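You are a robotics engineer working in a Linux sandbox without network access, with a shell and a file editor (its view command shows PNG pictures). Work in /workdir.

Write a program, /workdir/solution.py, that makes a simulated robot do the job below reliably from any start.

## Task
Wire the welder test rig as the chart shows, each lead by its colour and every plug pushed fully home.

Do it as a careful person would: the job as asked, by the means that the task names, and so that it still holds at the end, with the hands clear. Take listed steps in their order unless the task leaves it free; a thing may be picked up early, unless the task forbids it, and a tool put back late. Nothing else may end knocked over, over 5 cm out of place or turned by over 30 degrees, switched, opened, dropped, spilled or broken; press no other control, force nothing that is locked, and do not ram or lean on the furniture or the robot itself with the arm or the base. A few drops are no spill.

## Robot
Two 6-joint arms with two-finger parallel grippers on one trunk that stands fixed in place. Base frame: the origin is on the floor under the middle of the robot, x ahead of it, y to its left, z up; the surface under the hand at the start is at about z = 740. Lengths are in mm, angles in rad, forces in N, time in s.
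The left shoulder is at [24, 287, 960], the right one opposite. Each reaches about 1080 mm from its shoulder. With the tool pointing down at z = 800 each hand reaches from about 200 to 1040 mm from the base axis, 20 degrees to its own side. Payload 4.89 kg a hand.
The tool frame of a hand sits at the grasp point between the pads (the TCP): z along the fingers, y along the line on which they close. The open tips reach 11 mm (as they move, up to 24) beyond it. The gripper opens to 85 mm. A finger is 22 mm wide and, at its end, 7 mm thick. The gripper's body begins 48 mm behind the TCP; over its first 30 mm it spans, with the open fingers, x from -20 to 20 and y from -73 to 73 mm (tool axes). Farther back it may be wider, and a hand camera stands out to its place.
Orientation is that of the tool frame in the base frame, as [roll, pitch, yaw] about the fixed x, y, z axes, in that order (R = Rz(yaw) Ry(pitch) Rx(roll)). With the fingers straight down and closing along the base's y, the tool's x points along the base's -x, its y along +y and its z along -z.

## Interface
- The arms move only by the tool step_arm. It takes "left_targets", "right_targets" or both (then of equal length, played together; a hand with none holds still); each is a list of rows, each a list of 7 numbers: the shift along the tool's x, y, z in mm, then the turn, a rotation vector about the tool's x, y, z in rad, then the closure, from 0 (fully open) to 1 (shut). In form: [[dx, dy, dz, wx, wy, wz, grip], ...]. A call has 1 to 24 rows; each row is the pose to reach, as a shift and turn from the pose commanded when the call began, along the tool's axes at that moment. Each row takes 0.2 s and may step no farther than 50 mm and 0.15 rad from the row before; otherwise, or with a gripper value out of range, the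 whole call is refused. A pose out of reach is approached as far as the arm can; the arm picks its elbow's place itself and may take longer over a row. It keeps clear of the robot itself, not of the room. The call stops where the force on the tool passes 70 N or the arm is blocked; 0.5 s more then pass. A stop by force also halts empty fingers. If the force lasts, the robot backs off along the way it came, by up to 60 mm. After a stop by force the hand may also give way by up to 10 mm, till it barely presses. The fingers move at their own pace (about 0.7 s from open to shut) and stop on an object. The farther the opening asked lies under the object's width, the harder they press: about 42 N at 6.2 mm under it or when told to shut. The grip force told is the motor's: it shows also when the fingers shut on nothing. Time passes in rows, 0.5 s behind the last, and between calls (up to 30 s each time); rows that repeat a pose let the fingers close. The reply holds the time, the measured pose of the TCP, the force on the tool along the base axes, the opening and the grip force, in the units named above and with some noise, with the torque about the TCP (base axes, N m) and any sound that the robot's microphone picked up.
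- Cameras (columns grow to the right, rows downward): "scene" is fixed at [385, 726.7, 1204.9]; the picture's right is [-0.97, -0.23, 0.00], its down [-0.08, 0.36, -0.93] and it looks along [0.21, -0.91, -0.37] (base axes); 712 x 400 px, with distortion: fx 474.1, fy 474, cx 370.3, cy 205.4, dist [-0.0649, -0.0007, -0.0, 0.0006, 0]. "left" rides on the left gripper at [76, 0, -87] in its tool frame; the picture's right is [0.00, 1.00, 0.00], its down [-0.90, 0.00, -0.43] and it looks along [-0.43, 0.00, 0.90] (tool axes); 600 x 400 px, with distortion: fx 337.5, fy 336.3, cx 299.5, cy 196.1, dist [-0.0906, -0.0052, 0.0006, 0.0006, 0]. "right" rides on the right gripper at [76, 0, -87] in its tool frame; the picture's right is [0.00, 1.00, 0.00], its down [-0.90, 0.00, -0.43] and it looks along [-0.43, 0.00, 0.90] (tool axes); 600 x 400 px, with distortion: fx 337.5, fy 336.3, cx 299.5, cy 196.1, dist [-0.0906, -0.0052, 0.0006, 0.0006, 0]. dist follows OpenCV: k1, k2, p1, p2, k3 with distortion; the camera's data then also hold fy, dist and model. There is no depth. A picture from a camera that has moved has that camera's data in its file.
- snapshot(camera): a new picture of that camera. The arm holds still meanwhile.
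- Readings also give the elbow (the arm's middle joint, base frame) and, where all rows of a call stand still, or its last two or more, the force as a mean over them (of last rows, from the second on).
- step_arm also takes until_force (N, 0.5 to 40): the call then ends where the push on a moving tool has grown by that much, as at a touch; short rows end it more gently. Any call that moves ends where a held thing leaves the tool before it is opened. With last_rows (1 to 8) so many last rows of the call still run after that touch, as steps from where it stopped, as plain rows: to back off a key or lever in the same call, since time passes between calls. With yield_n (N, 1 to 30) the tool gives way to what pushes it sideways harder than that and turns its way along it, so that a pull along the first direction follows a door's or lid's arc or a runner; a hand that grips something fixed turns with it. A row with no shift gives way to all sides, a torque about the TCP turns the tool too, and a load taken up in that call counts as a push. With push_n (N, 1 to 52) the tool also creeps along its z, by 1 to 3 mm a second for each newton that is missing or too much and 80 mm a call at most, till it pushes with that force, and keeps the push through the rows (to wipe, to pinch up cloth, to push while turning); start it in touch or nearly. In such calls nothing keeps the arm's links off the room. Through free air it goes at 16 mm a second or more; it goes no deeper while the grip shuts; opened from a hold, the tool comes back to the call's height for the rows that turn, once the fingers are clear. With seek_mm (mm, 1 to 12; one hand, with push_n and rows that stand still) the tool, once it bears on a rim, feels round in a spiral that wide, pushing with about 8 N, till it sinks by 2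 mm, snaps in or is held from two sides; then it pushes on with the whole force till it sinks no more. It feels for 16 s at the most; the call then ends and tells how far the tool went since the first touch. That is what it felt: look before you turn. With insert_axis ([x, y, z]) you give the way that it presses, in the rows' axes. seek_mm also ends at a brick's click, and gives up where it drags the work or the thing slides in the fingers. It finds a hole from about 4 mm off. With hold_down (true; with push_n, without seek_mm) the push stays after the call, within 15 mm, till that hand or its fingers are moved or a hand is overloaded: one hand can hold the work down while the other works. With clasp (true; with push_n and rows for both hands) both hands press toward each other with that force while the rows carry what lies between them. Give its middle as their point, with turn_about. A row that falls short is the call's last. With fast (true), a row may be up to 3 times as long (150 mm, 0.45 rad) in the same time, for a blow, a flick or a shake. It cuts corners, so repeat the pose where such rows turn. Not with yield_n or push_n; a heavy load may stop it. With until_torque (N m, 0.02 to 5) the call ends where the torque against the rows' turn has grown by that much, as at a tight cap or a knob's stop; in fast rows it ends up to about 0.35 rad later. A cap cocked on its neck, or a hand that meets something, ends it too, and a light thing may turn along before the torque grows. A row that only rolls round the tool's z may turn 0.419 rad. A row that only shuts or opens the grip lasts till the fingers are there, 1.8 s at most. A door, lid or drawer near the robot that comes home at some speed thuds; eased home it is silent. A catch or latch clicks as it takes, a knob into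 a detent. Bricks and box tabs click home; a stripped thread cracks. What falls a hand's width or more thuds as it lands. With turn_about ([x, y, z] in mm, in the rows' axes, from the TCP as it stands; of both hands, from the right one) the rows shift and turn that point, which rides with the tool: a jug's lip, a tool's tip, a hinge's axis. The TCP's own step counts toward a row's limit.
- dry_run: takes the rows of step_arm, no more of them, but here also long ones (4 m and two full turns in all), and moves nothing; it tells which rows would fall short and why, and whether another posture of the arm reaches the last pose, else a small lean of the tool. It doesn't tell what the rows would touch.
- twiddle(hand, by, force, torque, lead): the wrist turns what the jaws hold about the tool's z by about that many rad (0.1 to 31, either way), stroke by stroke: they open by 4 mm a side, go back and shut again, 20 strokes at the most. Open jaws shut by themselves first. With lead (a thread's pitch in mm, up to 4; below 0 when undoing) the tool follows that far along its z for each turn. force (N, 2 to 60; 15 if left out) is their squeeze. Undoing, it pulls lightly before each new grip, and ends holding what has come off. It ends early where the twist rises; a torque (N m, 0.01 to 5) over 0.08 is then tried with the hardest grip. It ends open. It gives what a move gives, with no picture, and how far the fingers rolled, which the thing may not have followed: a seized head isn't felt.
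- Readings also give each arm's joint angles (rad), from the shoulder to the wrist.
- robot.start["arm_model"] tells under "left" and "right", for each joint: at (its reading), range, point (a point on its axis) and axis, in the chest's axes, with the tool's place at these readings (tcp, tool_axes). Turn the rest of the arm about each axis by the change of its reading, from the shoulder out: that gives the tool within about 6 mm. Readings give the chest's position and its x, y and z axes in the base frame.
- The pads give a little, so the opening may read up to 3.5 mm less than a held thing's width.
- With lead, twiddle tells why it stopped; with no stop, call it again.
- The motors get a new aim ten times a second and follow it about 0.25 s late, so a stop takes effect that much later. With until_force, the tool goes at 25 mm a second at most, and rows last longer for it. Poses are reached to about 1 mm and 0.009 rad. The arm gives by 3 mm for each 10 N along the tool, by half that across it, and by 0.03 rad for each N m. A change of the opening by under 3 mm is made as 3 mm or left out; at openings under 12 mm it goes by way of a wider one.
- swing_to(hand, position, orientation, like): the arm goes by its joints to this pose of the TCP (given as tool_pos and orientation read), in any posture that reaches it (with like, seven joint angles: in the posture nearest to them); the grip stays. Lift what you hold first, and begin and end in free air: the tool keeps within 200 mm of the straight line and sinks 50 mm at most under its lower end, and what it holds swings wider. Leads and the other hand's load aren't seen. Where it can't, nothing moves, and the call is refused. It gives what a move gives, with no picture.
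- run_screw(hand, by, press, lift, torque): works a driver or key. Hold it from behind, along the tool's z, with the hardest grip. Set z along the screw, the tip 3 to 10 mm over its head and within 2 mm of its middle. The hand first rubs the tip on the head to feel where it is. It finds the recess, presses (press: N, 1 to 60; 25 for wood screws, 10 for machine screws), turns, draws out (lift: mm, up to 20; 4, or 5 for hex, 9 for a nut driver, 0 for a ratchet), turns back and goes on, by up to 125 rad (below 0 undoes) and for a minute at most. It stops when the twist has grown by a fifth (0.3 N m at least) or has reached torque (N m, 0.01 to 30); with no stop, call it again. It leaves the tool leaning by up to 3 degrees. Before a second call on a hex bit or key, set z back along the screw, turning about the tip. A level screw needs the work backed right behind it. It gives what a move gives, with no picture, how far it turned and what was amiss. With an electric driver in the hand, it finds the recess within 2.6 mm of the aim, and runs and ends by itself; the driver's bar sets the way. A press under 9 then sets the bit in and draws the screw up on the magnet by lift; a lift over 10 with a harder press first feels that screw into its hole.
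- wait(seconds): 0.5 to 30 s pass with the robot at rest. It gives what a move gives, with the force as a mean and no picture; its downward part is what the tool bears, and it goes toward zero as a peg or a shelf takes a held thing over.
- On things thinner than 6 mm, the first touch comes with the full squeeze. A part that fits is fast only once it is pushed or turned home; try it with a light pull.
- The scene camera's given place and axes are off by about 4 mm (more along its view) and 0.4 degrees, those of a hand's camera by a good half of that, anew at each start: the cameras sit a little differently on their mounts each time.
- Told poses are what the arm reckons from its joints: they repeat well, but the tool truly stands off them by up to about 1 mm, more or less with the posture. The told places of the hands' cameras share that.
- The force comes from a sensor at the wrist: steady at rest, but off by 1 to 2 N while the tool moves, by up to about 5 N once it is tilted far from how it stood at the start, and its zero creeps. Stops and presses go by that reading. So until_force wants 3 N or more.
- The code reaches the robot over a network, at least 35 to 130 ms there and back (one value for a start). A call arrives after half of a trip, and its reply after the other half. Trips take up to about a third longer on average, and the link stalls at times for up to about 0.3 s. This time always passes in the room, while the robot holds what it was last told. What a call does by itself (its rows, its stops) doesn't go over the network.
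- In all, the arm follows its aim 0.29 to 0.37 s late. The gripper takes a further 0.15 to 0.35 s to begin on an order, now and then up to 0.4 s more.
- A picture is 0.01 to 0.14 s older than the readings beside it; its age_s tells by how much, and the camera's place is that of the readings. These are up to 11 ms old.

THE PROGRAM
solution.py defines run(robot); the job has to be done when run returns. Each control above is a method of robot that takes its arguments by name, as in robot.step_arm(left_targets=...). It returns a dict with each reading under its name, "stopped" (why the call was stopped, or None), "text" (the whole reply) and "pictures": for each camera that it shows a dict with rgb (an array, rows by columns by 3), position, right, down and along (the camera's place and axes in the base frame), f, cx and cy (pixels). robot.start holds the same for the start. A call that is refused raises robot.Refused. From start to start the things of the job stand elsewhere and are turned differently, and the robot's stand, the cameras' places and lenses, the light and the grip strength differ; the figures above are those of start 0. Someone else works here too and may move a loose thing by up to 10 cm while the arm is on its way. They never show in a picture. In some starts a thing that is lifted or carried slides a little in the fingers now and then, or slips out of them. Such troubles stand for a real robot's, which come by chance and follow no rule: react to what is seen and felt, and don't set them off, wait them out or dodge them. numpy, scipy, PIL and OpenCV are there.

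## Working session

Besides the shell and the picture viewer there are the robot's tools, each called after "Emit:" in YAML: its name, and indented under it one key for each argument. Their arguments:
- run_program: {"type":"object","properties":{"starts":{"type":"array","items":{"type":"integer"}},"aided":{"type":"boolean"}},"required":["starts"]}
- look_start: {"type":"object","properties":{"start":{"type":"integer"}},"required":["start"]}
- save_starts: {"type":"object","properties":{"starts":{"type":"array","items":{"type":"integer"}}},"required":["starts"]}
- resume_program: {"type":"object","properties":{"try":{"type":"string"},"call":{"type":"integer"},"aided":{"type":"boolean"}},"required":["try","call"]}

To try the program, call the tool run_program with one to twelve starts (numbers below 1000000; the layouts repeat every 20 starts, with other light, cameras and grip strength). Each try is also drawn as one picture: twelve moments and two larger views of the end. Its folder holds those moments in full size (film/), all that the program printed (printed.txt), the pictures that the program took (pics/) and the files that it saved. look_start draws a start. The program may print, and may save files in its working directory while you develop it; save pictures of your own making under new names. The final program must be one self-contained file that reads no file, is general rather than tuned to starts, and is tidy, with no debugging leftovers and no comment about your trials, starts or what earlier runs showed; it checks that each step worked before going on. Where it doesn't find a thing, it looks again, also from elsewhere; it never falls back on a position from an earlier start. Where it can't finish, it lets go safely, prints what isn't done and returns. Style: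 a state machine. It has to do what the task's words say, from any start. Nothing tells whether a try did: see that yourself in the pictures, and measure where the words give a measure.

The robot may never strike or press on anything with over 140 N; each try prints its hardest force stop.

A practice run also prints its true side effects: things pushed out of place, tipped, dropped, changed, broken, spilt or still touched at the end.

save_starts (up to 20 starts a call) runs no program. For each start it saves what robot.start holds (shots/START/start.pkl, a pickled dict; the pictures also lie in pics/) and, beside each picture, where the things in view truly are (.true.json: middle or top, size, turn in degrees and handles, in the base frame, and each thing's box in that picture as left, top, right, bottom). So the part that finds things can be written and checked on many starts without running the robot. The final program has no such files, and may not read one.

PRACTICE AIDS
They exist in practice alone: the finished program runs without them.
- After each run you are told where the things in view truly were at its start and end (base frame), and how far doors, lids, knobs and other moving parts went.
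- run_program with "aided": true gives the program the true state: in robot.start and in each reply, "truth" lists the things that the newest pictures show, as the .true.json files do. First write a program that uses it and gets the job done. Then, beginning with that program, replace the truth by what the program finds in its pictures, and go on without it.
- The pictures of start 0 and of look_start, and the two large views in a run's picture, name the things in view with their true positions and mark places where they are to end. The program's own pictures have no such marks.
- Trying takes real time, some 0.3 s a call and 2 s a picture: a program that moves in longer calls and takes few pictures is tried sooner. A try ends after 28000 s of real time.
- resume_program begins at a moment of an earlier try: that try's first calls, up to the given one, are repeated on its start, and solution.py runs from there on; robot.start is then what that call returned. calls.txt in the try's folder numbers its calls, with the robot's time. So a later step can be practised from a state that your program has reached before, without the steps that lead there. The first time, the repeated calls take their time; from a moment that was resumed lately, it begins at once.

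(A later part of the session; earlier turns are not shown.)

```bash
cd /workdir && cat dev/build.sh && wc -l dev/p*.py && cat dev/p1_see.py
```

```text
#!/bin/bash
cd /workdir
cat dev/p1_see.py dev/p2_hand.py dev/p3_plan.py dev/p4_job.py > solution.py
[ "$1" = final ] || cat dev/p9_dev.py >> solution.py
python3 -m py_compile solution.py && wc -l solution.py
  501 dev/p1_see.py
  217 dev/p2_hand.py
  212 dev/p3_plan.py
  538 dev/p4_job.py
   96 dev/p9_dev.py
 1564 total
"""Wire the welder test rig as its chart shows.

The program finds the rig, reads the chart and measures the sockets with the hand cameras.
A state machine then takes one plug after the other: choose, inspect, grasp, carry, aim,
insert, release. Each step is checked by sight, force or sound, and a failed check leads to
a state that puts it right. Lengths are in mm, angles in rad and forces in N.
"""
import functools
import itertools
from dataclasses import dataclass, replace
from enum import Enum, auto

import cv2
import numpy as np
from scipy import ndimage
from scipy.optimize import least_squares
from scipy.spatial.transform import Rotation

UP = np.array([0.0, 0.0, 1.0])
TABLE_Z = 740.0

# The rig, in its own frame: x into the boxes from their faces, y to the left of the middle
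# socket, z up from the table. Sockets are listed from left to right, as on the chart.
SOCKETS = {"L": 263.0, "N": 207.0, "1": 90.0, "2": 45.0, "3": 0.0, "4": -45.0, "5": -90.0,
           "PROBE": -190.0, "FLASH": -245.0, "EARTH": -300.0}
SOCKET_HEIGHT = 42.0
SOCKET_RADIUS = 9.0
TABLE_EDGE = -325.0
RIG_BLOCKS = (  # nearest x, right y, left y and height of the boxes, the welder and the chart
    (0.0, -345.0, 330.0, 113.0), (45.0, -145.0, 145.0, 135.0), (185.0, -230.0, 230.0, 400.0))

# A plug, along its axis from the middle of its barrel toward its pin.
PLUG_RADIUS = 7.4
PLUG_FACE = 15.0
PLUG_TIP = 28.5
PLUG_PROFILE = ((-27.0, 2.8), (-17.5, 4.3), (-15.0, PLUG_RADIUS), (PLUG_FACE, PLUG_RADIUS))
CABLE_WIDTH = 4.0
CABLE_LENGTH = 325.0

# Hue, half its range (degrees) and least saturation of the coloured leads.
HUES = {"red": (0.0, 20.0, 0.42), "yellow": (45.0, 17.0, 0.52),
        "green": (128.0, 22.0, 0.40), "blue": (225.0, 22.0, 0.40)}
COLOURS = (*HUES, "white")


# ---------------------------------------------------------------- geometry

def unit(vector):
    return vector / np.linalg.norm(vector, axis=-1, keepdims=True)


def direction(yaw, pitch=0.0):
    return np.array([np.cos(yaw) * np.cos(pitch), np.sin(yaw) * np.cos(pitch), np.sin(pitch)])


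def wrap(angle):
    return (angle + np.pi) % (2 * np.pi) - np.pi


def circle(count):
    angles = np.linspace(0, 2 * np.pi, count, endpoint=False)
    return np.column_stack([np.cos(angles), np.sin(angles)])


def grid(first, second):
    return np.stack(np.meshgrid(first, second, indexing="ij"), axis=-1)


def ramp(value, low, high):
    return np.clip((value - low) / (high - low), 0.0, 1.0)


@dataclass
class Frame:
    """An upright frame: x along its heading, y to the left, z up."""
    origin: np.ndarray
    heading: float

    @property
    def axes(self):
        cos, sin = np.cos(self.heading), np.sin(self.heading)
        return np.array([[cos, -sin, 0.0], [sin, cos, 0.0], [0.0, 0.0, 1.0]])

    def at(self, x, y, z=0.0):
        return self.origin + np.stack(np.broadcast_arrays(x, y, z), axis=-1) @ self.axes.T

    def local(self, points):
        return (points - self.origin) @ self.axes


@dataclass
class Plug:
    colour: str
    centre: np.ndarray
    yaw: float
    pitch: float = 0.0
    support: float = 0.0

    @property
    def axis(self):
        return direction(self.yaw, self.pitch)

    @property
    def frame(self):
        return Frame(self.centre, self.yaw)

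    def point(self, along):
        return self.centre + np.multiply.outer(along, self.axis)

    def moved(self, shift, turn):
        """The plug after the rigid motion: point -> turn @ point + shift."""
        axis = turn @ self.axis
        return replace(self, centre=turn @ self.centre + shift, yaw=np.arctan2(axis[1], axis[0]),
                       pitch=np.arcsin(np.clip(axis[2], -1, 1)))


# ---------------------------------------------------------------- pictures

class View:
    """A picture with the camera that took it."""

    def __init__(self, picture, position, mount):
        self.rgb = picture["rgb"].astype(np.float32) + 4.0
        self.even = None
        self.hidden = np.zeros(self.rgb.shape[:2], np.float32)
        self.focal = np.array([picture["f"], picture.get("fy", picture["f"])])
        self.middle = np.array([picture["cx"], picture["cy"]])
        self.dist = np.array(picture.get("dist", np.zeros(5)), float)
        self.told_position = position
        self.told_axes = Rotation.from_matrix(
            np.column_stack([picture["right"], picture["down"], picture["along"]])).as_matrix()
        self.remount(mount)

    def remount(self, mount):
        """Correct the camera's told place by a shift and a turn in its own axes."""
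        self.position = self.told_position + self.told_axes @ mount[:3]
        self.axes = self.told_axes @ Rotation.from_rotvec(mount[3:]).as_matrix()

    def project(self, points):
        local = (points - self.position) @ self.axes
        depth = np.maximum(local[..., 2], 1e-3)
        x, y = np.clip(local[..., 0] / depth, -1.5, 1.5), np.clip(local[..., 1] / depth, -1, 1)
        k1, k2, p1, p2, k3 = self.dist
        r2 = x * x + y * y
        radial = 1 + r2 * (k1 + r2 * (k2 + r2 * k3))
        bent = np.stack([x * radial + 2 * p1 * x * y + p2 * (r2 + 2 * x * x),
                         y * radial + p1 * (r2 + 2 * y * y) + 2 * p2 * x * y], axis=-1)
        return bent * self.focal + self.middle

    def pick(self, pixels, image, outside=0.0):
        maps = pixels.astype(np.float32).reshape(-1, pixels.shape[-2], 2)
        values = cv2.remap(image, maps, None, cv2.INTER_LINEAR, borderValue=(outside,) * 3)
        return values.reshape(pixels.shape[:-1] + image.shape[2:])

    def colours(self, points):
        return self.pick(self.project(points), self.rgb, 4.0)

    def sees(self, points):
        return self.pick(self.project(points), self.hidden, 1.0) < 0.1

    def balance(self, points):
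        """Scale the colours so that the surface at these points reads (1, 1, 1)."""
        shown = self.colours(points)[self.sees(points)]
        if len(shown) < 50:
            shown = self.rgb[self.hidden < 0.1]
        self.even = self.rgb / np.median(shown, axis=0).astype(np.float32)

    def masks(self):
        """For each lead, how surely each pixel of the balanced picture has its colour."""
        even = cv2.GaussianBlur(self.even, (0, 0), 0.6)
        even[self.hidden > 0] = 1.0
        light = even.min(axis=-1)
        coarse = np.clip(light[::4, ::4] * 100, 1, 255).astype(np.uint8)
        ground = cv2.resize(cv2.medianBlur(coarse, 21), light.shape[::-1]) / np.float32(100)
        white = (ramp(light / np.maximum(ground, 0.6), 1.12, 1.28)
                 * ramp(light / even.max(axis=-1), 0.7, 0.8))
        return {**{colour: hue_mask(even, colour) for colour in HUES}, "white": white}

    def covers(self):
        """For each lead, how surely each pixel shows another lead, which may be hiding it."""
        return {colour: cv2.dilate(np.max([self.masks[other] for other in COLOURS
                                           if other != colour], axis=0), np.ones((3, 3)))
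                for colour in COLOURS}

    def shows(self, colour, points):
        return self.pick(self.project(points), self.masks[colour])

    def covered(self, colour, points):
        return self.pick(self.project(points), self.covers[colour])


def hue_mask(even, colour, pale=0.0):
    """How surely (0 to 1) each white-balanced pixel has a lead's colour, or a paler one."""
    hue, saturation, value = np.moveaxis(cv2.cvtColor(even, cv2.COLOR_RGB2HSV), -1, 0)
    middle, spread, least = HUES[colour]
    off = np.abs((hue - middle + 180) % 360 - 180)
    return (ramp(off, spread + 4, spread - 4) * ramp(saturation + pale - least, -0.08, 0.08)
            * ramp(value, 0.2, 0.35))


def tint(even, colour):
    """A channel in which a lead of this colour is brighter than its surroundings."""
    r, g, b = np.moveaxis(even, -1, 0)
    return {"red": r - 1.3 * g + 0.3 * b, "yellow": np.minimum(0.85 * r, g) - b,
            "green": g - np.maximum(r, b), "blue": b - np.maximum(r, g),
            "white": np.minimum(np.minimum(r, g), b)}[colour]


def peak_offset(before, peak, after):
    """Where a parabola through three even samples has its top, from the middle one."""
    return np.clip(0.5 * (after - before) / np.maximum(2 * peak - before - after, 1e-6), -1, 1)


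def strongest(slopes, steps, weights=1.0):
    """The place and height of the highest peak in each row of slopes."""
    best = np.argmax((slopes * weights)[:, 1:-1], axis=1) + 1
    before, peak, after = (slopes[np.arange(len(best)), best + k] for k in (-1, 0, 1))
    return steps[best] + (steps[1] - steps[0]) * peak_offset(before, peak, after), peak


# ---------------------------------------------------------------- rig and sockets

def disc_contrast(view, centres, heading):
    """How much the picture shows an even, upright disc of socket size at each centre."""
    ring = Frame(np.zeros(3), heading).at(0.0, *circle(8).T)
    inner = np.log([view.colours(centres + 0.65 * SOCKET_RADIUS * way) for way in ring])
    outer = np.log([view.colours(centres + 1.30 * SOCKET_RADIUS * way) for way in ring])
    step = np.mean(outer - inner, axis=0)
    all_round = np.sum((outer - inner) * unit(step + 1e-6), axis=-1).min(axis=0)
    unevenness = np.linalg.norm(inner.std(axis=0), axis=-1)
    return np.clip(all_round - 0.5 * unevenness, 0.0, None) * view.sees(centres)


def find_rig(views):
    """The rig's frame, found by its row of ten sockets, or None."""
    cell = 2.0
    xs, ys = np.arange(500, 1050, cell), np.arange(-760, 760, cell)
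    centres = np.dstack([grid(xs, ys), np.full((len(xs), len(ys)), TABLE_Z + SOCKET_HEIGHT)])
    contrast = np.max([disc_contrast(view, centres, 0.0) for view in views], axis=0)
    contrast = ndimage.maximum_filter(np.minimum(contrast, 0.3) / 0.3, size=(5, 3))
    contrast = ndimage.uniform_filter(contrast, size=(3, 3))
    best, rig = 5.0, None
    for heading in np.arange(-0.4, 0.401, 0.01):
        total = sum(np.roll(contrast, (round(y * np.sin(heading) / cell),
                                       round(-y * np.cos(heading) / cell)), axis=(0, 1))
                    for y in SOCKETS.values())
        row, column = np.unravel_index(np.argmax(total), total.shape)
        if total[row, column] > best:
            best = total[row, column]
            rig = Frame(np.array([xs[row], ys[column], TABLE_Z]), heading)
    return rig


def find_socket(view, guess, heading, reach):
    """Where the socket near the guess shows on the upright plane through it, or None."""
    panel = Frame(guess, heading)
    offsets = grid(*[np.arange(-reach, reach + 0.1, 1.0)] * 2)
    contrast = disc_contrast(view, panel.at(0.0, offsets[..., 0], offsets[..., 1]), heading)
    if contrast.max() < 0.05:
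        return None
    weights = np.clip(contrast - 0.7 * contrast.max(), 0, None)
    centre = np.tensordot(weights, offsets, 2) / weights.sum()
    spokes, radii = circle(48), SOCKET_RADIUS + np.arange(-3.5, 3.51, 0.25)
    design = np.column_stack([spokes, np.ones(len(spokes))])
    for _ in range(2):
        flat = centre + spokes[:, None] * radii[:, None]
        colours = view.colours(panel.at(0.0, flat[..., 0], flat[..., 1]))
        step = unit(np.median(colours[:, -1] - colours[:, 0], axis=0) + 1e-6)
        edge, _ = strongest(ndimage.gaussian_filter1d(colours @ step, 2.0, order=1), radii)
        fit = least_squares(lambda p: design @ p - edge, [0, 0, SOCKET_RADIUS],
                            loss="cauchy", f_scale=0.25)
        centre = centre + fit.x[:2]
    if abs(fit.x[2] - SOCKET_RADIUS) > 0.9 or np.mean(np.abs(fit.fun) < 0.6) < 0.7:
        return None
    return panel.at(0.0, *centre)


def measure_sockets(views, rig):
    """Fit the camera's mount and the sockets' places to views from several sides.

    Returns the mount's correction, the rig's frame and the sockets' places, or None.
    """
    ys = np.array(list(SOCKETS.values()))
    nominal = rig.at(0.0, ys, SOCKET_HEIGHT)
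    sightings = []
    for view in views:
        found = {k: find_socket(view, place, rig.heading, 9.0) for k, place in enumerate(nominal)
                 if np.linalg.norm(place - view.position) < 340}
        seen = [k for k, place in found.items() if place is not None]
        if seen:
            sightings.append((view, seen, view.project(np.array([found[k] for k in seen]))))
    if len(sightings) < 4 or sum(len(seen) for _, seen, _ in sightings) < 14:
        return None

    def unpack(p):
        frame = Frame(rig.origin + p[6:9], rig.heading + p[9])
        return p[:6], frame, frame.at(0.0, ys, SOCKET_HEIGHT) + p[10:].reshape(-1, 3)

    spread = np.array([3.5, 3.5, 6.0] + [0.005] * 3 + [20.0, 20.0, 0.5, 0.1] + [0.4] * 3 * len(ys))

    def misfit(p):
        mount, _, places = unpack(p)
        errors = []
        for view, seen, pixels in sightings:
            view.remount(mount)
            errors.append((view.project(places[seen]) - pixels).ravel() / 0.6)
        errors = np.concatenate(errors)
        return np.concatenate([errors / (1 + (errors / 3) ** 2) ** 0.25, p / spread])

    fit = least_squares(misfit, np.zeros(len(spread)), x_scale=spread)
    if np.median(np.abs(fit.fun[:-len(spread)])) > 1.5:
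        return None
    mount, frame, places = unpack(fit.x)
    return mount, frame, dict(zip(SOCKETS, places))


# ---------------------------------------------------------------- chart

def read_chart(view, rig):
    """The colour that the chart gives each socket, or None.

    The chart draws the sockets in one row, in their order on the rig, and each lead as a
    wire that hangs between two of them.
    """
    spots = grid(np.arange(340.0, 150.0, -1.0), np.arange(250.0, -250.0, -1.0))
    board = rig.at(190.0 + 0.37 * (spots[..., 0] - 150.0), spots[..., 1], spots[..., 0])
    view.balance(board)
    even = view.pick(view.project(board), view.even, 1.0)
    columns = np.arange(even.shape[1])
    ends, tops = [], []

    def take_two(scores, least, colour):
        for _ in range(2):
            taken = [np.abs(columns - column) < 12 for column, _ in ends]
            free = np.where(np.any(taken, axis=0), 0.0, scores)
            if free.max() < least:
                return False
            ends.append((int(np.argmax(free)), colour))
        return True

    for colour in HUES:
        wire = cv2.GaussianBlur(hue_mask(even, colour, pale=0.18), (0, 0), 1.5)
        if not take_two(wire.sum(axis=0), 20.0, colour):
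            return None
        tops += [np.argmax(wire[:, column] > 0.5) for column, _ in ends[-2:]]
    if np.ptp(tops) > 14:
        return None

    light = cv2.GaussianBlur(even.min(axis=-1), (0, 0), 1.0)
    row = int(np.median(tops)) + 5
    around = [np.roll(light[row - 2], 8), np.roll(light[row - 2], -8), light[row - 9]]
    if not take_two(light[row] - np.max(around, axis=0), 0.12, "white"):
        return None
    return {socket: colour for socket, (_, colour) in zip(SOCKETS, sorted(ends))}


# ---------------------------------------------------------------- plugs

# How far a plug's x, y, z (in its own frame), yaw and pitch may be off a guess.
LYING = (8.0, 8.0, 0.3, 0.3, 0.02)
PROPPED = (5.0, 5.0, 4.0, 0.2, 0.15)
AS_GRASPED = (3.0, 0.6, 1.5, 0.015, 0.008)
SLIPPED = (3.0, 0.6, 2.0, 0.015, 0.08)
IN_SOCKET = (8.0, 0.7, 0.3, 0.02, 0.01)


def outline(plug, eye, front=True):
    """Points on the plug's outline as seen from the eye, each with a neighbour along it."""
    side = unit(np.cross(plug.axis, plug.centre - eye))
    far = np.cross(plug.axis, side)
    far *= np.sign(far @ (plug.centre - eye))
    behind = 1.0 if plug.axis @ (plug.centre - eye) > 0 else -1.0
    stations, radii = np.array(PLUG_PROFILE).T
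    along = np.concatenate([np.arange(-26.0, -20.0, 1.5), np.arange(-13.0, 14.0, 2.0)])
    arc = np.radians([-65, -52, -39, -26, 26, 39, 52, 65] if front else [])
    shoulder = np.radians([-75, -62, -50, 50, 62, 75])

    def points(shift):
        flank = [plug.point(along + sign * shift)
                 + sign * np.outer(np.interp(along + sign * shift, stations, radii), side)
                 for sign in (1, -1)]
        rims = [plug.point(end * (PLUG_FACE - 0.2))
                + (PLUG_RADIUS - 0.2) * (np.outer(np.sin(angles - 0.1 * end * shift), side)
                                         - np.outer(np.cos(angles - 0.1 * end * shift),
                                                    end * behind * far))
                for end, angles in ((1, arc), (-1, shoulder))]
        return np.concatenate(flank + rims)

    return points(0.0), points(0.3)


def fit_plug(views, guess, spread, start=None, front=True):
    """Fit a plug's outline, with or without its front rim, to its edges in the views.

    The result's support is the share of the visible outline that lies on an edge.
    """
    def posed(p):
        return replace(guess, centre=guess.frame.at(*p[:3]), yaw=guess.yaw + p[3],
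                       pitch=guess.pitch + p[4])

    spread = np.array([*spread, 0.25])
    start = start or guess
    pose = np.array([*guess.frame.local(start.centre), wrap(start.yaw - guess.yaw),
                     start.pitch - guess.pitch, 0.0])
    channels = [tint(view.even, guess.colour) for view in views]
    for reach in (5.0, 2.5, 1.2):
        edges = []
        for view, channel in zip(views, channels):
            points, neighbours = outline(posed(pose), view.position, front)
            pixels = view.project(points)
            normals = unit(view.project(neighbours) - pixels)[:, ::-1] * [1, -1]
            normals *= np.sign(np.sum(normals * (pixels - pixels.mean(axis=0))))
            scale = view.focal[0] / np.linalg.norm(guess.centre - view.position)
            half = int(reach * scale * 2) + 4
            steps = 0.5 * np.arange(-half, half + 1)
            profile = view.pick(pixels[:, None] + normals[:, None] * steps[:, None], channel)
            falls = -ndimage.gaussian_filter1d(profile, 2.0, order=1, mode="nearest")
            offsets, heights = strongest(falls, steps, 1 - 0.5 * (steps / steps[-1]) ** 2)
            visible = view.sees(points) & (view.covered(guess.colour, points) < 0.5)
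            edges.append((view, pixels + normals * offsets[:, None], normals, visible,
                          visible * ramp(heights, 0.003, 0.015), scale))

        def distances(p):
            return [np.sum((view.project(outline(posed(p), view.position, front)[0]) - found)
                           * normals, axis=1) + p[5] for view, found, normals, *_ in edges]

        def misfit(p):
            errors = [edge[4] * d / 0.5 / (1 + (d / (0.3 * reach * edge[5])) ** 2) ** 0.4
                      for edge, d in zip(edges, distances(p))]
            return np.concatenate([*errors, p / spread])

        pose = least_squares(misfit, pose, x_scale=spread, max_nfev=8).x
    support = [np.sum(edge[4] * (np.abs(d) < 0.6 + 0.3 * edge[5])) / max(edge[3].sum(), 25)
               for edge, d in zip(edges, distances(pose))]
    return replace(posed(pose), support=np.mean(sorted(support)[:2]))


def likeness(view, colour, centres, yaw):
    """How much a plug with its cable seems to lie at each of these centres."""
    def mean(along, across, benefit=0.0):
        spots = grid(np.array(along, float), np.array(across, float)).reshape(-1, 2)
        points = centres[:, None] + Frame(np.zeros(3), yaw).at(*spots.T)
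        doubt = benefit and benefit * view.covered(colour, points)
        return np.maximum(view.shows(colour, points), doubt).mean(axis=1)

    barrel = mean(range(-12, 13, 4), (-5, -2, 2, 5), 0.6)
    tail = mean((-21, -24, -27, -31, -36), (0,), 0.6)
    around = (mean(range(-12, 13, 6), (-12, 12)) + mean((-26, -30), (-7, 7))
              + mean((22, 25), (-4, 0, 4)))
    return barrel * (0.7 + 0.3 * tail) - 0.3 * around


def find_plugs(view, rig, colours):
    """The plugs of these colours that lie on the table in front of the rig."""
    spots = grid(np.arange(-380.0, -2.0), np.arange(-620.0, 560.0))
    table = rig.at(spots[..., 0], spots[..., 1], PLUG_RADIUS)
    pixels = view.project(table)
    shifts = rig.at(*grid(*[np.arange(-10.0, 11, 2)] * 2).reshape(-1, 2).T) - rig.origin
    yaws = np.radians(np.arange(-180, 180, 10))
    found = []
    for colour in colours:
        mask = view.pick(pixels, view.masks[colour])
        thick, wide = cv2.GaussianBlur(mask, (0, 0), 4.5), cv2.blur(mask, (45, 45))
        peaks = (thick == ndimage.maximum_filter(thick, 21)) & (thick > 0.44) & (wide < 0.6)
        for peak in table[peaks][np.argsort((wide - thick)[peaks])[:12]]:
            scores = np.array([likeness(view, colour, peak + shifts, yaw) for yaw in yaws])
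            turn, spot = np.unravel_index(np.argmax(scores), scores.shape)
            if scores[turn, spot] < 0.5:
                continue
            plug = fit_plug([view], Plug(colour, peak + shifts[spot], yaws[turn]), LYING)
            ends = plug.point(np.array([-30.0, 0.0, 24.0]))
            if plug.support > 0.5 and view.sees(ends).all() and rig.local(ends)[:, 0].max() < 3.0:
                found.append(plug)
    return distinct(found)


def locate_plug(views, rig, expected):
    """The plug near the expected one, lying flat or propped on something, or None."""
    best, most = None, 0.35
    for view in views:
        for seen in find_plugs(view, rig, [expected.colour]):
            if np.linalg.norm(seen.centre - expected.centre) > 20:
                continue
            sight = (seen.centre - view.position) / (seen.centre - view.position)[2]
            for rise, spread, handicap in ((0.0, LYING, 0.0), (0.0, PROPPED, 0.15), (8.0, PROPPED, 0.12)):
                plug = fit_plug(views, replace(seen, centre=seen.centre + rise * sight), spread)
                if plug.support - handicap > most:
                    best, most = plug, plug.support - handicap
    return best


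def distinct(plugs):
    """The plugs, best seen first, without second sightings of the same one."""
    kept = []
    for plug in sorted(plugs, key=lambda plug: -plug.support):
        if all(np.linalg.norm(plug.centre - other.centre) > 13 or other.colour != plug.colour
               for other in kept):
            kept.append(plug)
    return kept
```

```bash
cd /workdir && cat dev/p2_hand.py dev/p3_plan.py
```

```text
# ---------------------------------------------------------------- gripper

FULL_OPENING = 85.0
FINGER_TIP = 23.6  # beyond the TCP, at the small openings used on plugs and cables
# Cuts through a finger: distance from its tip, half its width, its thickness.
FINGER = ((0.0, 11.0, 7.5), (12.0, 11.0, 9.0), (18.0, 11.5, 13.0), (37.0, 14.0, 21.0),
          (48.0, 19.0, 33.0), (70.0, 20.0, 44.0))
FINGER_SLOT = 42.0  # how far from the tips the fingers leave room between them
# Balls that enclose the camera and the wrist: middle in the tool frame, radius.
HAND_BALLS = np.array([(80.0, 0, -95, 25), (0, 0, -95, 42), (0, 0, -140, 45), (0, 0, -190, 50),
                       (0, 0, -250, 70)])
WRIST_BACK = 242.0  # from the TCP to where the last two joints' axes meet
EASY_REACH = 865.0  # of that point from the arm's first joint, with room left to lift the hand


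def tool_axes(yaw, tilt):
    """Fingers down, their tips leaning ahead by tilt toward the heading yaw."""
    return np.column_stack([-direction(yaw, tilt), direction(yaw + np.pi / 2),
                            direction(yaw, tilt - np.pi / 2)])


def finger_corners(width):
    """The corners of both fingers' cuts in the tool frame: finger, cut, corner, xyz."""
    tip = FINGER_TIP - 13.0 * max(width - 15.0, 0.0) ** 2 / 70.0 ** 2
    return np.array([[[(x, side * y, tip - back) for x in (-half, half)
                       for y in (width / 2, width / 2 + thick)]
                      for back, half, thick in FINGER] for side in (1, -1)])


def box_gap(*beyond):
    """The distance to a box, from how far a point lies beyond its sides along each axis."""
    beyond = np.array(np.broadcast_arrays(*beyond))
    return np.linalg.norm(np.maximum(beyond, 0), axis=0) + np.minimum(beyond.max(axis=0), 0)


def rig_gap(rig, position, axes, opening):
    """How far a hand in this pose keeps from the rig."""
    corners = finger_corners(opening)
    corners = np.concatenate([corners, (corners[:, 1:] + corners[:, :-1]) / 2], axis=1)
    balls = np.vstack([np.pad(corners.reshape(-1, 3), ((0, 0), (0, 1))), HAND_BALLS])
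    x, y, z = rig.local(position + balls[:, :3] @ axes.T).T
    return min(np.min(box_gap(near - x, np.maximum(right - y, y - left), z - top) - balls[:, 3])
               for near, right, left, top in RIG_BLOCKS)


def ball_gaps(balls, position, axes, opening, closed):
    """How far each ball (x, y, z, radius) keeps from a hand that closes in this pose."""
    local = (balls[:, :3] - position) @ axes
    across, aside, back = np.abs(local[:, 0]), np.abs(local[:, 1]), FINGER_TIP - local[:, 2]
    cuts, halves, thicknesses = np.array(FINGER).T
    outside = aside - opening / 2 - np.interp(back, cuts, thicknesses)
    between = np.minimum(closed / 2 - aside, FINGER_SLOT - back)
    fingers = box_gap(across - np.interp(back, cuts, halves), np.maximum(outside, between), -back)
    camera = np.linalg.norm(local - HAND_BALLS[0, :3], axis=1) - HAND_BALLS[0, 3]
    return np.minimum(fingers, camera) - balls[:, 3]


class Hand:
    """One arm with its gripper and camera."""

    def __init__(self, robot, name):
        self.robot, self.name = robot, name
        self.side = 1.0 if name == "left" else -1.0
        self.reply = robot.start
        self.aim, self.aim_axes = self.position, self.axes
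        self.opening = FULL_OPENING
        self.shoulder = np.add(robot.start["chest position"], robot.start["arm_model"][name]["point"][0])
        self.camera = (robot.start["pictures"][name]["position"] - self.position) @ self.axes
        self.mount = np.zeros(6)
        self.rig, self.sockets = None, None
        self.heard = ""

    def reading(self, name):
        return np.array(self.reply[f"{self.name}_{name}"], float)

    @property
    def position(self):
        return self.reading("tool_pos")

    @property
    def axes(self):
        return Rotation.from_euler("xyz", self.reading("orientation")).as_matrix()

    @property
    def force(self):
        return self.reading("contact_force")

    @property
    def width(self):
        return float(self.reading("gripper_width"))

    def targets(self, rows):
        closure = max(1.0 - self.opening / FULL_OPENING, 0.0)
        return {f"{self.name}_targets": [[*map(float, row), closure] for row in rows]}

    def row(self, position, axes):
        turn = Rotation.from_matrix(self.aim_axes.T @ axes).as_rotvec()
        return np.concatenate([(position - self.aim) @ self.aim_axes, turn])

    def step(self, rows, **options):
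        """Play rows from the commanded pose. Returns whether they ran to their end."""
        self.reply = self.robot.step_arm(**self.targets(rows), **options)
        self.heard += "".join(line for line in self.reply["text"].splitlines()
                              if line.startswith("heard"))
        self.aim = self.aim + self.aim_axes @ rows[-1][:3]
        self.aim_axes = self.aim_axes @ Rotation.from_rotvec(rows[-1][3:]).as_matrix()
        give = 7.0 + 0.35 * np.linalg.norm(self.force)
        if self.reply["stopped"] or np.linalg.norm(self.position - self.aim) > give:
            self.reckon()
            return False
        return True

    def move(self, position, axes=None, opening=None, stride=40.0, settle=0, **options):
        """Go straight to a pose. Returns whether nothing stopped the hand."""
        axes = self.aim_axes if axes is None else axes
        self.opening = self.opening if opening is None else opening
        while True:
            whole = self.row(position, axes)
            count = int(max(np.linalg.norm(whole[:3]) / stride, np.linalg.norm(whole[3:]) / 0.13)) + 1
            rows = [whole * (k + 1) / count for k in range(count)] + [whole] * settle
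            if not self.step(rows[:24], **options):
                return False
            if len(rows) <= 24:
                return True

    def tow(self, position, axes):
        """Go to a pose with a lead in tow, unless it pulls back hard. Returns whether it got there."""
        for _ in range(3):
            if self.move(position, axes, stride=10.0, until_force=8.0):
                return True
            if np.linalg.norm(self.force) > 9.0:
                break
        return False

    def reckon(self):
        """Count further steps from the measured pose. The hand must stand still and free."""
        self.aim, self.aim_axes = self.position, self.axes

    def grip(self, opening):
        self.move(self.aim, opening=opening, settle=4)

    def back_out(self, distance):
        """Draw the empty hand back along its fingers, and out of a cable that it has hooked."""
        gently = dict(stride=10.0, until_force=7.0)
        for sway in (0.0, 1.2, -1.2, 0.0, 2.2, -2.2):
            if self.move(self.aim - distance * self.aim_axes[:, 2], **gently):
                return True
            pull = self.force
            self.move(self.aim + 30.0 * unit(pull), **gently)
            self.move(self.aim + 35.0 * direction(np.arctan2(pull[1], pull[0]) + sway), **gently)
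            distance = max(TABLE_Z + 170.0 - self.aim[2], 30.0)
        return False

    def travel(self, position, axes, opening):
        """Take the empty hand to a pose, over the rig and its plugs where they are in the way."""
        start, start_axes, turn = self.aim, self.aim_axes, self.row(position, axes)[3:]

        def free(rise):
            for share in np.linspace(0.1, 0.9, 9):
                place = start + share * (position - start) + rise * UP
                turned = start_axes @ Rotation.from_rotvec(share * turn).as_matrix()
                if (rig_gap(self.rig, place, turned, max(opening, self.opening)) < 10.0
                        or place[2] < TABLE_Z + SOCKET_HEIGHT + FINGER_TIP + 15.0):
                    return False
            return True

        rise = next(filter(free, (0.0, 30.0, 60.0)), 100.0)
        went = not rise or (self.move(start + rise * UP) and self.move(position + rise * UP, axes, opening))
        went = went and self.move(position, axes, opening, settle=1)
        if went:
            self.reckon()
        elif np.linalg.norm(self.force) > 10.0:
            self.back_out(40.0)
        return went

    def park(self):
        spot = np.array([450.0, self.side * 480.0, 1080.0])
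        if np.linalg.norm(self.position - spot) > 20.0:
            self.travel(spot, tool_axes(0.0, 0.0), FULL_OPENING)

    def look(self):
        """A new picture, with the part that the fingers hide marked."""
        picture = self.robot.snapshot(camera=self.name)["pictures"][self.name]
        view = View(picture, self.position + self.axes @ self.camera, self.mount)
        corners = view.project(self.position + finger_corners(self.width) @ self.axes.T)
        for finger in corners:
            for cuts in zip(finger, finger[1:]):
                hull = cv2.convexHull(np.concatenate(cuts).round().astype(np.int32))
                cv2.fillConvexPoly(view.hidden, hull, 1.0)
        if self.rig:
            table = grid(np.arange(-280.0, -5.0, 6.0), np.arange(-400.0, 380.0, 6.0))
            view.balance(self.rig.at(table[..., 0], table[..., 1]))
        return view

    def look_from(self, x, y, z, yaw, tilt):
        """A picture with the camera at this place of the rig's frame."""
        axes = tool_axes(self.rig.heading + yaw, tilt)
        self.travel(self.rig.at(x, y, z) - axes @ self.camera, axes, FULL_OPENING)
        return self.look()

    def look_at(self, target, yaw, tilt):
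        """A picture of the target from as near as the rig allows, leaning more if it is far."""
        for lean, distance in itertools.product(np.arange(tilt, 0.7, 0.1), range(180, 400, 10)):
            axes = tool_axes(self.rig.heading + yaw, lean)
            position = target - axes @ (self.camera + distance * unit(np.array([-0.3, 0.0, 1.0])))
            stretch = np.linalg.norm(position - WRIST_BACK * axes[:, 2] - self.shoulder)
            if (stretch < EASY_REACH and position[2] > TABLE_Z + 90.0
                    and rig_gap(self.rig, position, axes, FULL_OPENING) > 15.0):
                break
        self.travel(position, axes, FULL_OPENING)
        return self.look()

    def look_around(self, target):
        """Pictures of the target from above and from both sides."""
        return [self.look_at(target, yaw, tilt) for yaw, tilt in ((0.0, -0.3), (0.65, 0.2), (-0.65, 0.2))]


# ---------------------------------------------------------------- planning

NO_BALLS = np.zeros((0, 4))
NO_WAY = 8.0  # the cost from which on a plug is pulled free rather than grasped where it lies
CABLE_LEVELS = (2.0, 9.0, 13.0, 17.0, 21.0, 25.0, 29.0, 33.0, 37.0, 41.0)


@dataclass
class Clutter:
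    """What lies around a grasp, as balls: rows of x, y, z and radius."""
    seated: np.ndarray
    loose: np.ndarray
    cables: np.ndarray


@dataclass
class Grasp:
    position: np.ndarray
    axes: np.ndarray
    opening: float
    cost: float


def as_balls(points, radii):
    return np.column_stack([points, np.broadcast_to(radii, len(points))])


def plug_balls(plugs):
    along = np.array([-25.0, -19, -12, -6, 0, 6, 11, 20, 26])
    radii = [3.0, 4.5] + [PLUG_RADIUS] * 5 + [2.0] * 2
    return np.vstack([NO_BALLS] + [as_balls(plug.point(along), radii) for plug in plugs])


def cable_balls(views, rig, plug, levels, middle, reach):
    """The places around the middle at which all views agree on a cable, but for the plug itself."""
    spots = grid(*[np.arange(-reach, reach + 1, 2.0)] * 2) + rig.local(middle)[:2]
    points = np.concatenate([rig.at(spots[..., 0], spots[..., 1], level) for level in levels])
    along = (points - plug.centre) @ plug.axis
    seen = np.array([view.sees(points) for view in views])
    behind_plug = []
    for view in views:
        sight = unit(points - view.position)
        across = np.sum((points - plug.centre) * unit(np.cross(sight, plug.axis)), axis=-1)
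        behind_plug.append((np.abs(across) < PLUG_RADIUS + 1.0) & (np.abs(along + 2.0) < 21.0)
                           & (points[..., 2] < plug.centre[2]))
    own_body = (np.abs(plug.frame.local(points)[..., 1]) < PLUG_RADIUS + 3.0) & (np.abs(along + 2.0) < 30.0)
    found = np.zeros(points.shape[:-1], bool)
    for colour in COLOURS:
        shown = np.array([view.shows(colour, points) > 0.5 for view in views])
        agreed = np.all(shown | ~seen | behind_plug, axis=0) & (shown.sum(axis=0) >= min(len(views), 2))
        found |= agreed & ~own_body if colour == plug.colour else agreed
    return as_balls(points[found & (rig.local(points)[..., 0] < -4.0)], CABLE_WIDTH / 2)


def hanging_balls(rig, socket, partner):
    """Where the cable from a socket will hang, up to halfway to its partner's socket."""
    span = SOCKETS[partner] - SOCKETS[socket]
    share = np.linspace(0.0, 0.5, 50)
    out = 42.0 + 0.5 * np.sqrt(max(CABLE_LENGTH ** 2 - 1.3 * span ** 2, 1e4)) * np.sin(np.pi * share) ** 0.8
    height = np.interp(share, (0.0, 0.06, 0.4), (SOCKET_HEIGHT, SOCKET_HEIGHT - 4.0, 2.0))
    aside = SOCKETS[socket] + span * (0.35 * share + 0.65 * np.sin(np.pi * share / 2) ** 2)
    return as_balls(rig.at(-out, aside, height), CABLE_WIDTH / 2)


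def within_arch(rig, sockets, point):
    """How surely a point lies between the rig and the lead that joins these sockets."""
    arch = rig.local(np.vstack([hanging_balls(rig, *ends)[:, :3] for ends in (sockets, sockets[::-1])]))
    x, y, _ = rig.local(point)
    sides = [SOCKETS[socket] for socket in sockets]
    order = np.argsort(arch[:, 1])
    depth = min(y - min(sides), max(sides) - y, x - np.interp(y, arch[order, 1], arch[order, 0]))
    return ramp(depth, -15.0, 15.0)


def finger_drop(tilt):
    """How far below the TCP the lowest corner of a finger is."""
    return FINGER_TIP * np.cos(tilt) + FINGER[0][1] * abs(np.sin(tilt))


def crowding(rig, clutter, grasp, closed):
    """The cost of what the hand would come near or touch in this grasp."""
    def gaps(balls, closed):
        return ball_gaps(balls, grasp.position, grasp.axes, grasp.opening, closed)

    cost = (np.interp(gaps(clutter.seated, closed).min(initial=9.0), (0.0, 1.5, 6.0), (NO_WAY, 2.5, 0.0))
            + np.interp(gaps(clutter.loose, closed).min(initial=9.0), (-2.5, 0.0, 3.0), (NO_WAY, 2.0, 0.0)))
    if cost < NO_WAY:
        low = clutter.cables[:, 2] < rig.origin[2] + CABLE_WIDTH
        beside = ramp(gaps(clutter.cables[low] - [0, 0, 0, 0.5], closed), 0.5, -0.5)
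        above = ramp(gaps(clutter.cables[~low], -20.0), 1.0, -1.0)
        cost += min(0.3 * beside.sum(), 5.0) + 0.3 * above.sum()
    if cost < NO_WAY:
        cost += np.interp(rig_gap(rig, grasp.position, grasp.axes, grasp.opening),
                          (2.0, 3.0, 7.0), (NO_WAY, 2.0, 0.0))
    return cost


def plug_grasps(plug, rig):
    """Ways to take the plug by its barrel with the fingertips off the table, best first."""
    half, floor = FINGER[0][1], max(rig.origin[2], plug.centre[2] - 10.0)
    along = np.arange(-PLUG_FACE, PLUG_FACE, 0.5)
    found = []
    for lean, rise, setback in itertools.product((0.18, 0.26, 0.38, 0.5, 0.6), (1.0, 4.8),
                                                 (3.5, 7.0, 11.0, 15.0)):
        tilt = lean + plug.pitch
        height = floor + rise + finger_drop(tilt) - plug.centre[2]
        ahead = PLUG_FACE - setback - FINGER_TIP * np.sin(tilt) - half * np.cos(tilt)
        on_pad = (np.outer(along, direction(0.0, plug.pitch)) - [ahead, 0, height]) @ tool_axes(0.0, tilt)
        held = 0.5 * np.sum((np.abs(on_pad[:, 0]) < half) & (on_pad[:, 2] < FINGER_TIP - 0.3))
        weak = np.interp(held, (7.0, 10.0, 15.0, 21.0), (NO_WAY, 3.5, 1.0, 0.0))
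        for turn, (opening, aside) in itertools.product(
                (0.0, 0.2, -0.2), ((28.0, 0.0), (23.0, 0.0), (19.0, 0.0), (24.0, 2.5), (24.0, -2.5))):
            play = opening / 2 - PLUG_RADIUS - abs(aside) - half * abs(np.sin(turn))
            cost = (weak + np.interp(play, (1.0, 2.0, 6.5), (NO_WAY, 1.0, 0.0)) + 4.0 * abs(turn)
                    + 0.1 * abs(aside) + 2.0 * abs(lean - 0.26) + 0.1 * (rise - 1.0))
            if cost < NO_WAY:
                position = Frame(plug.centre, plug.yaw + turn).at(ahead, aside, height)
                found.append(Grasp(position, tool_axes(plug.yaw + turn, tilt), opening, cost))
    return sorted(found, key=lambda grasp: grasp.cost)


def cable_grasps(path, under, rig):
    """Ways to take a lying cable, best near its plug but beyond where it runs under others."""
    found = []
    for k in range(4, len(path) - 2):
        along = rig.local(path[k - 2]) - rig.local(path[k + 2])
        yaw = rig.heading + wrap(2 * np.arctan2(along[1], along[0])) / 2
        for tilt, opening in itertools.product((0.0, 0.2), (20.0, 13.0)):
            axes = tool_axes(yaw, tilt)
            corner = path[k] + (0.5 - CABLE_WIDTH / 2) * UP
            position = corner - axes @ [25.0 * tilt, 0.0, FINGER_TIP] + 1.2 * tilt * UP
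            cost = 0.06 * k + 2.0 * (k < under) + 8.0 * tilt + 0.1 * (20.0 - opening)
            found.append(Grasp(position, axes, opening, cost))
    return sorted(found, key=lambda grasp: grasp.cost)


def best_grasp(candidates, rig, clutter, closed=2 * PLUG_RADIUS):
    """The candidate of least cost among this clutter. Its cost is NO_WAY if none will do."""
    best = Grasp(None, None, 0.0, NO_WAY)
    for grasp in candidates:
        if grasp.cost >= best.cost:
            break
        cost = grasp.cost + crowding(rig, clutter, grasp, closed)
        if cost < best.cost:
            best = replace(grasp, cost=cost)
    return best


def harm_if_first(harm):
    """For each move, the least harm in all if it comes first.

    harm[i, j] is what move j adds to the cost of move i if it is made before it.
    """
    @functools.cache
    def total(first, later):
        return (sum(harm[other, first] for other in later)
                + min((total(other, later - {other}) for other in later), default=0.0))

    moves = frozenset(range(len(harm)))
    return [total(first, moves - {first}) for first in sorted(moves)]


def trace_cable(views, rig, plug):
    """Points along the plug's cable, from the plug on, as far as it is seen lying on the table."""
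    def shown(points):
        masks = [np.where(view.sees(points), view.shows(plug.colour, points), 0.4) for view in views]
        return np.mean(masks, axis=0)

    level = rig.origin[2] + CABLE_WIDTH / 2
    path, yaw, lost = [plug.point(-27.0)], plug.yaw + np.pi, 0
    while len(path) < 45 and lost < 5:
        yaws = yaw + np.linspace(-0.3, 0.3, 13)
        ahead = path[-1] + np.array([direction(way) for way in yaws])[:, None] * np.arange(3.0, 16.0, 2.0)[:, None]
        ahead[..., 2] = max(path[-1][2] - 0.8, level)
        scores = shown(ahead).mean(axis=1)
        lost = lost + 1 if scores.max() < 0.45 else 0
        if not lost:
            yaw = np.average(yaws, weights=np.clip(scores - 0.8 * scores.max(), 0, None))
        path.append(np.append((path[-1] + 4.0 * direction(yaw))[:2], ahead[0, 0, 2]))
    return np.array(path[:len(path) - lost])


def find_bend(view, rig, colour, anchor):
    """The point of a lead, within its length of the anchor, that lies farthest from the rig."""
    spots = grid(np.arange(TABLE_EDGE + 40.0, -40.0), np.arange(-500.0, 450.0))
    table = rig.at(spots[..., 0], spots[..., 1], CABLE_WIDTH / 2)
    mask = view.shows(colour, table)
    share = cv2.blur(mask, (45, 45))
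    points = table[(mask > 0.7) & (share > 0.05) & (share < 0.3)
                   & (np.linalg.norm(table - anchor, axis=-1) < CABLE_LENGTH)]
    return points[0] if len(points) else None


def best_pull(plug, path, grip, least, rig, clutter):
    """The shift of a grip on the cable's path after which the plug will be easiest to take."""
    path = path[:np.argmin(np.linalg.norm(path - grip, axis=1)) + 1]
    away = unit(path[-1] - path[-3])
    pulls = []
    for turn, length in itertools.product((0.0, 0.7, -0.7), (40, 60, 80, 100, 130, 160)):
        way = -direction(rig.heading + turn)
        track = np.vstack([plug.point(np.arange(1.0, -24.0, -4.0)), path,
                           path[-1] + np.outer(np.arange(4.0, 200.0, 4.0), way)])
        centre, tail = track[length // 4], track[length // 4 + 10]
        pulled = Plug(plug.colour, np.append(centre[:2], rig.origin[2] + PLUG_RADIUS),
                      np.arctan2(*(centre - tail)[1::-1]))
        overhang = max(TABLE_EDGE + 20.0 - rig.local(path[-1] + length * way)[0], 0.0)
        cost = best_grasp(plug_grasps(pulled, rig), rig, clutter).cost
        cost += 0.02 * length + 0.1 * max(least - length, 0.0) - 1.5 * way @ away + 0.2 * overhang
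        pulls.append((cost, length * way))
    return min(pulls, key=lambda pull: pull[0])[1]
```

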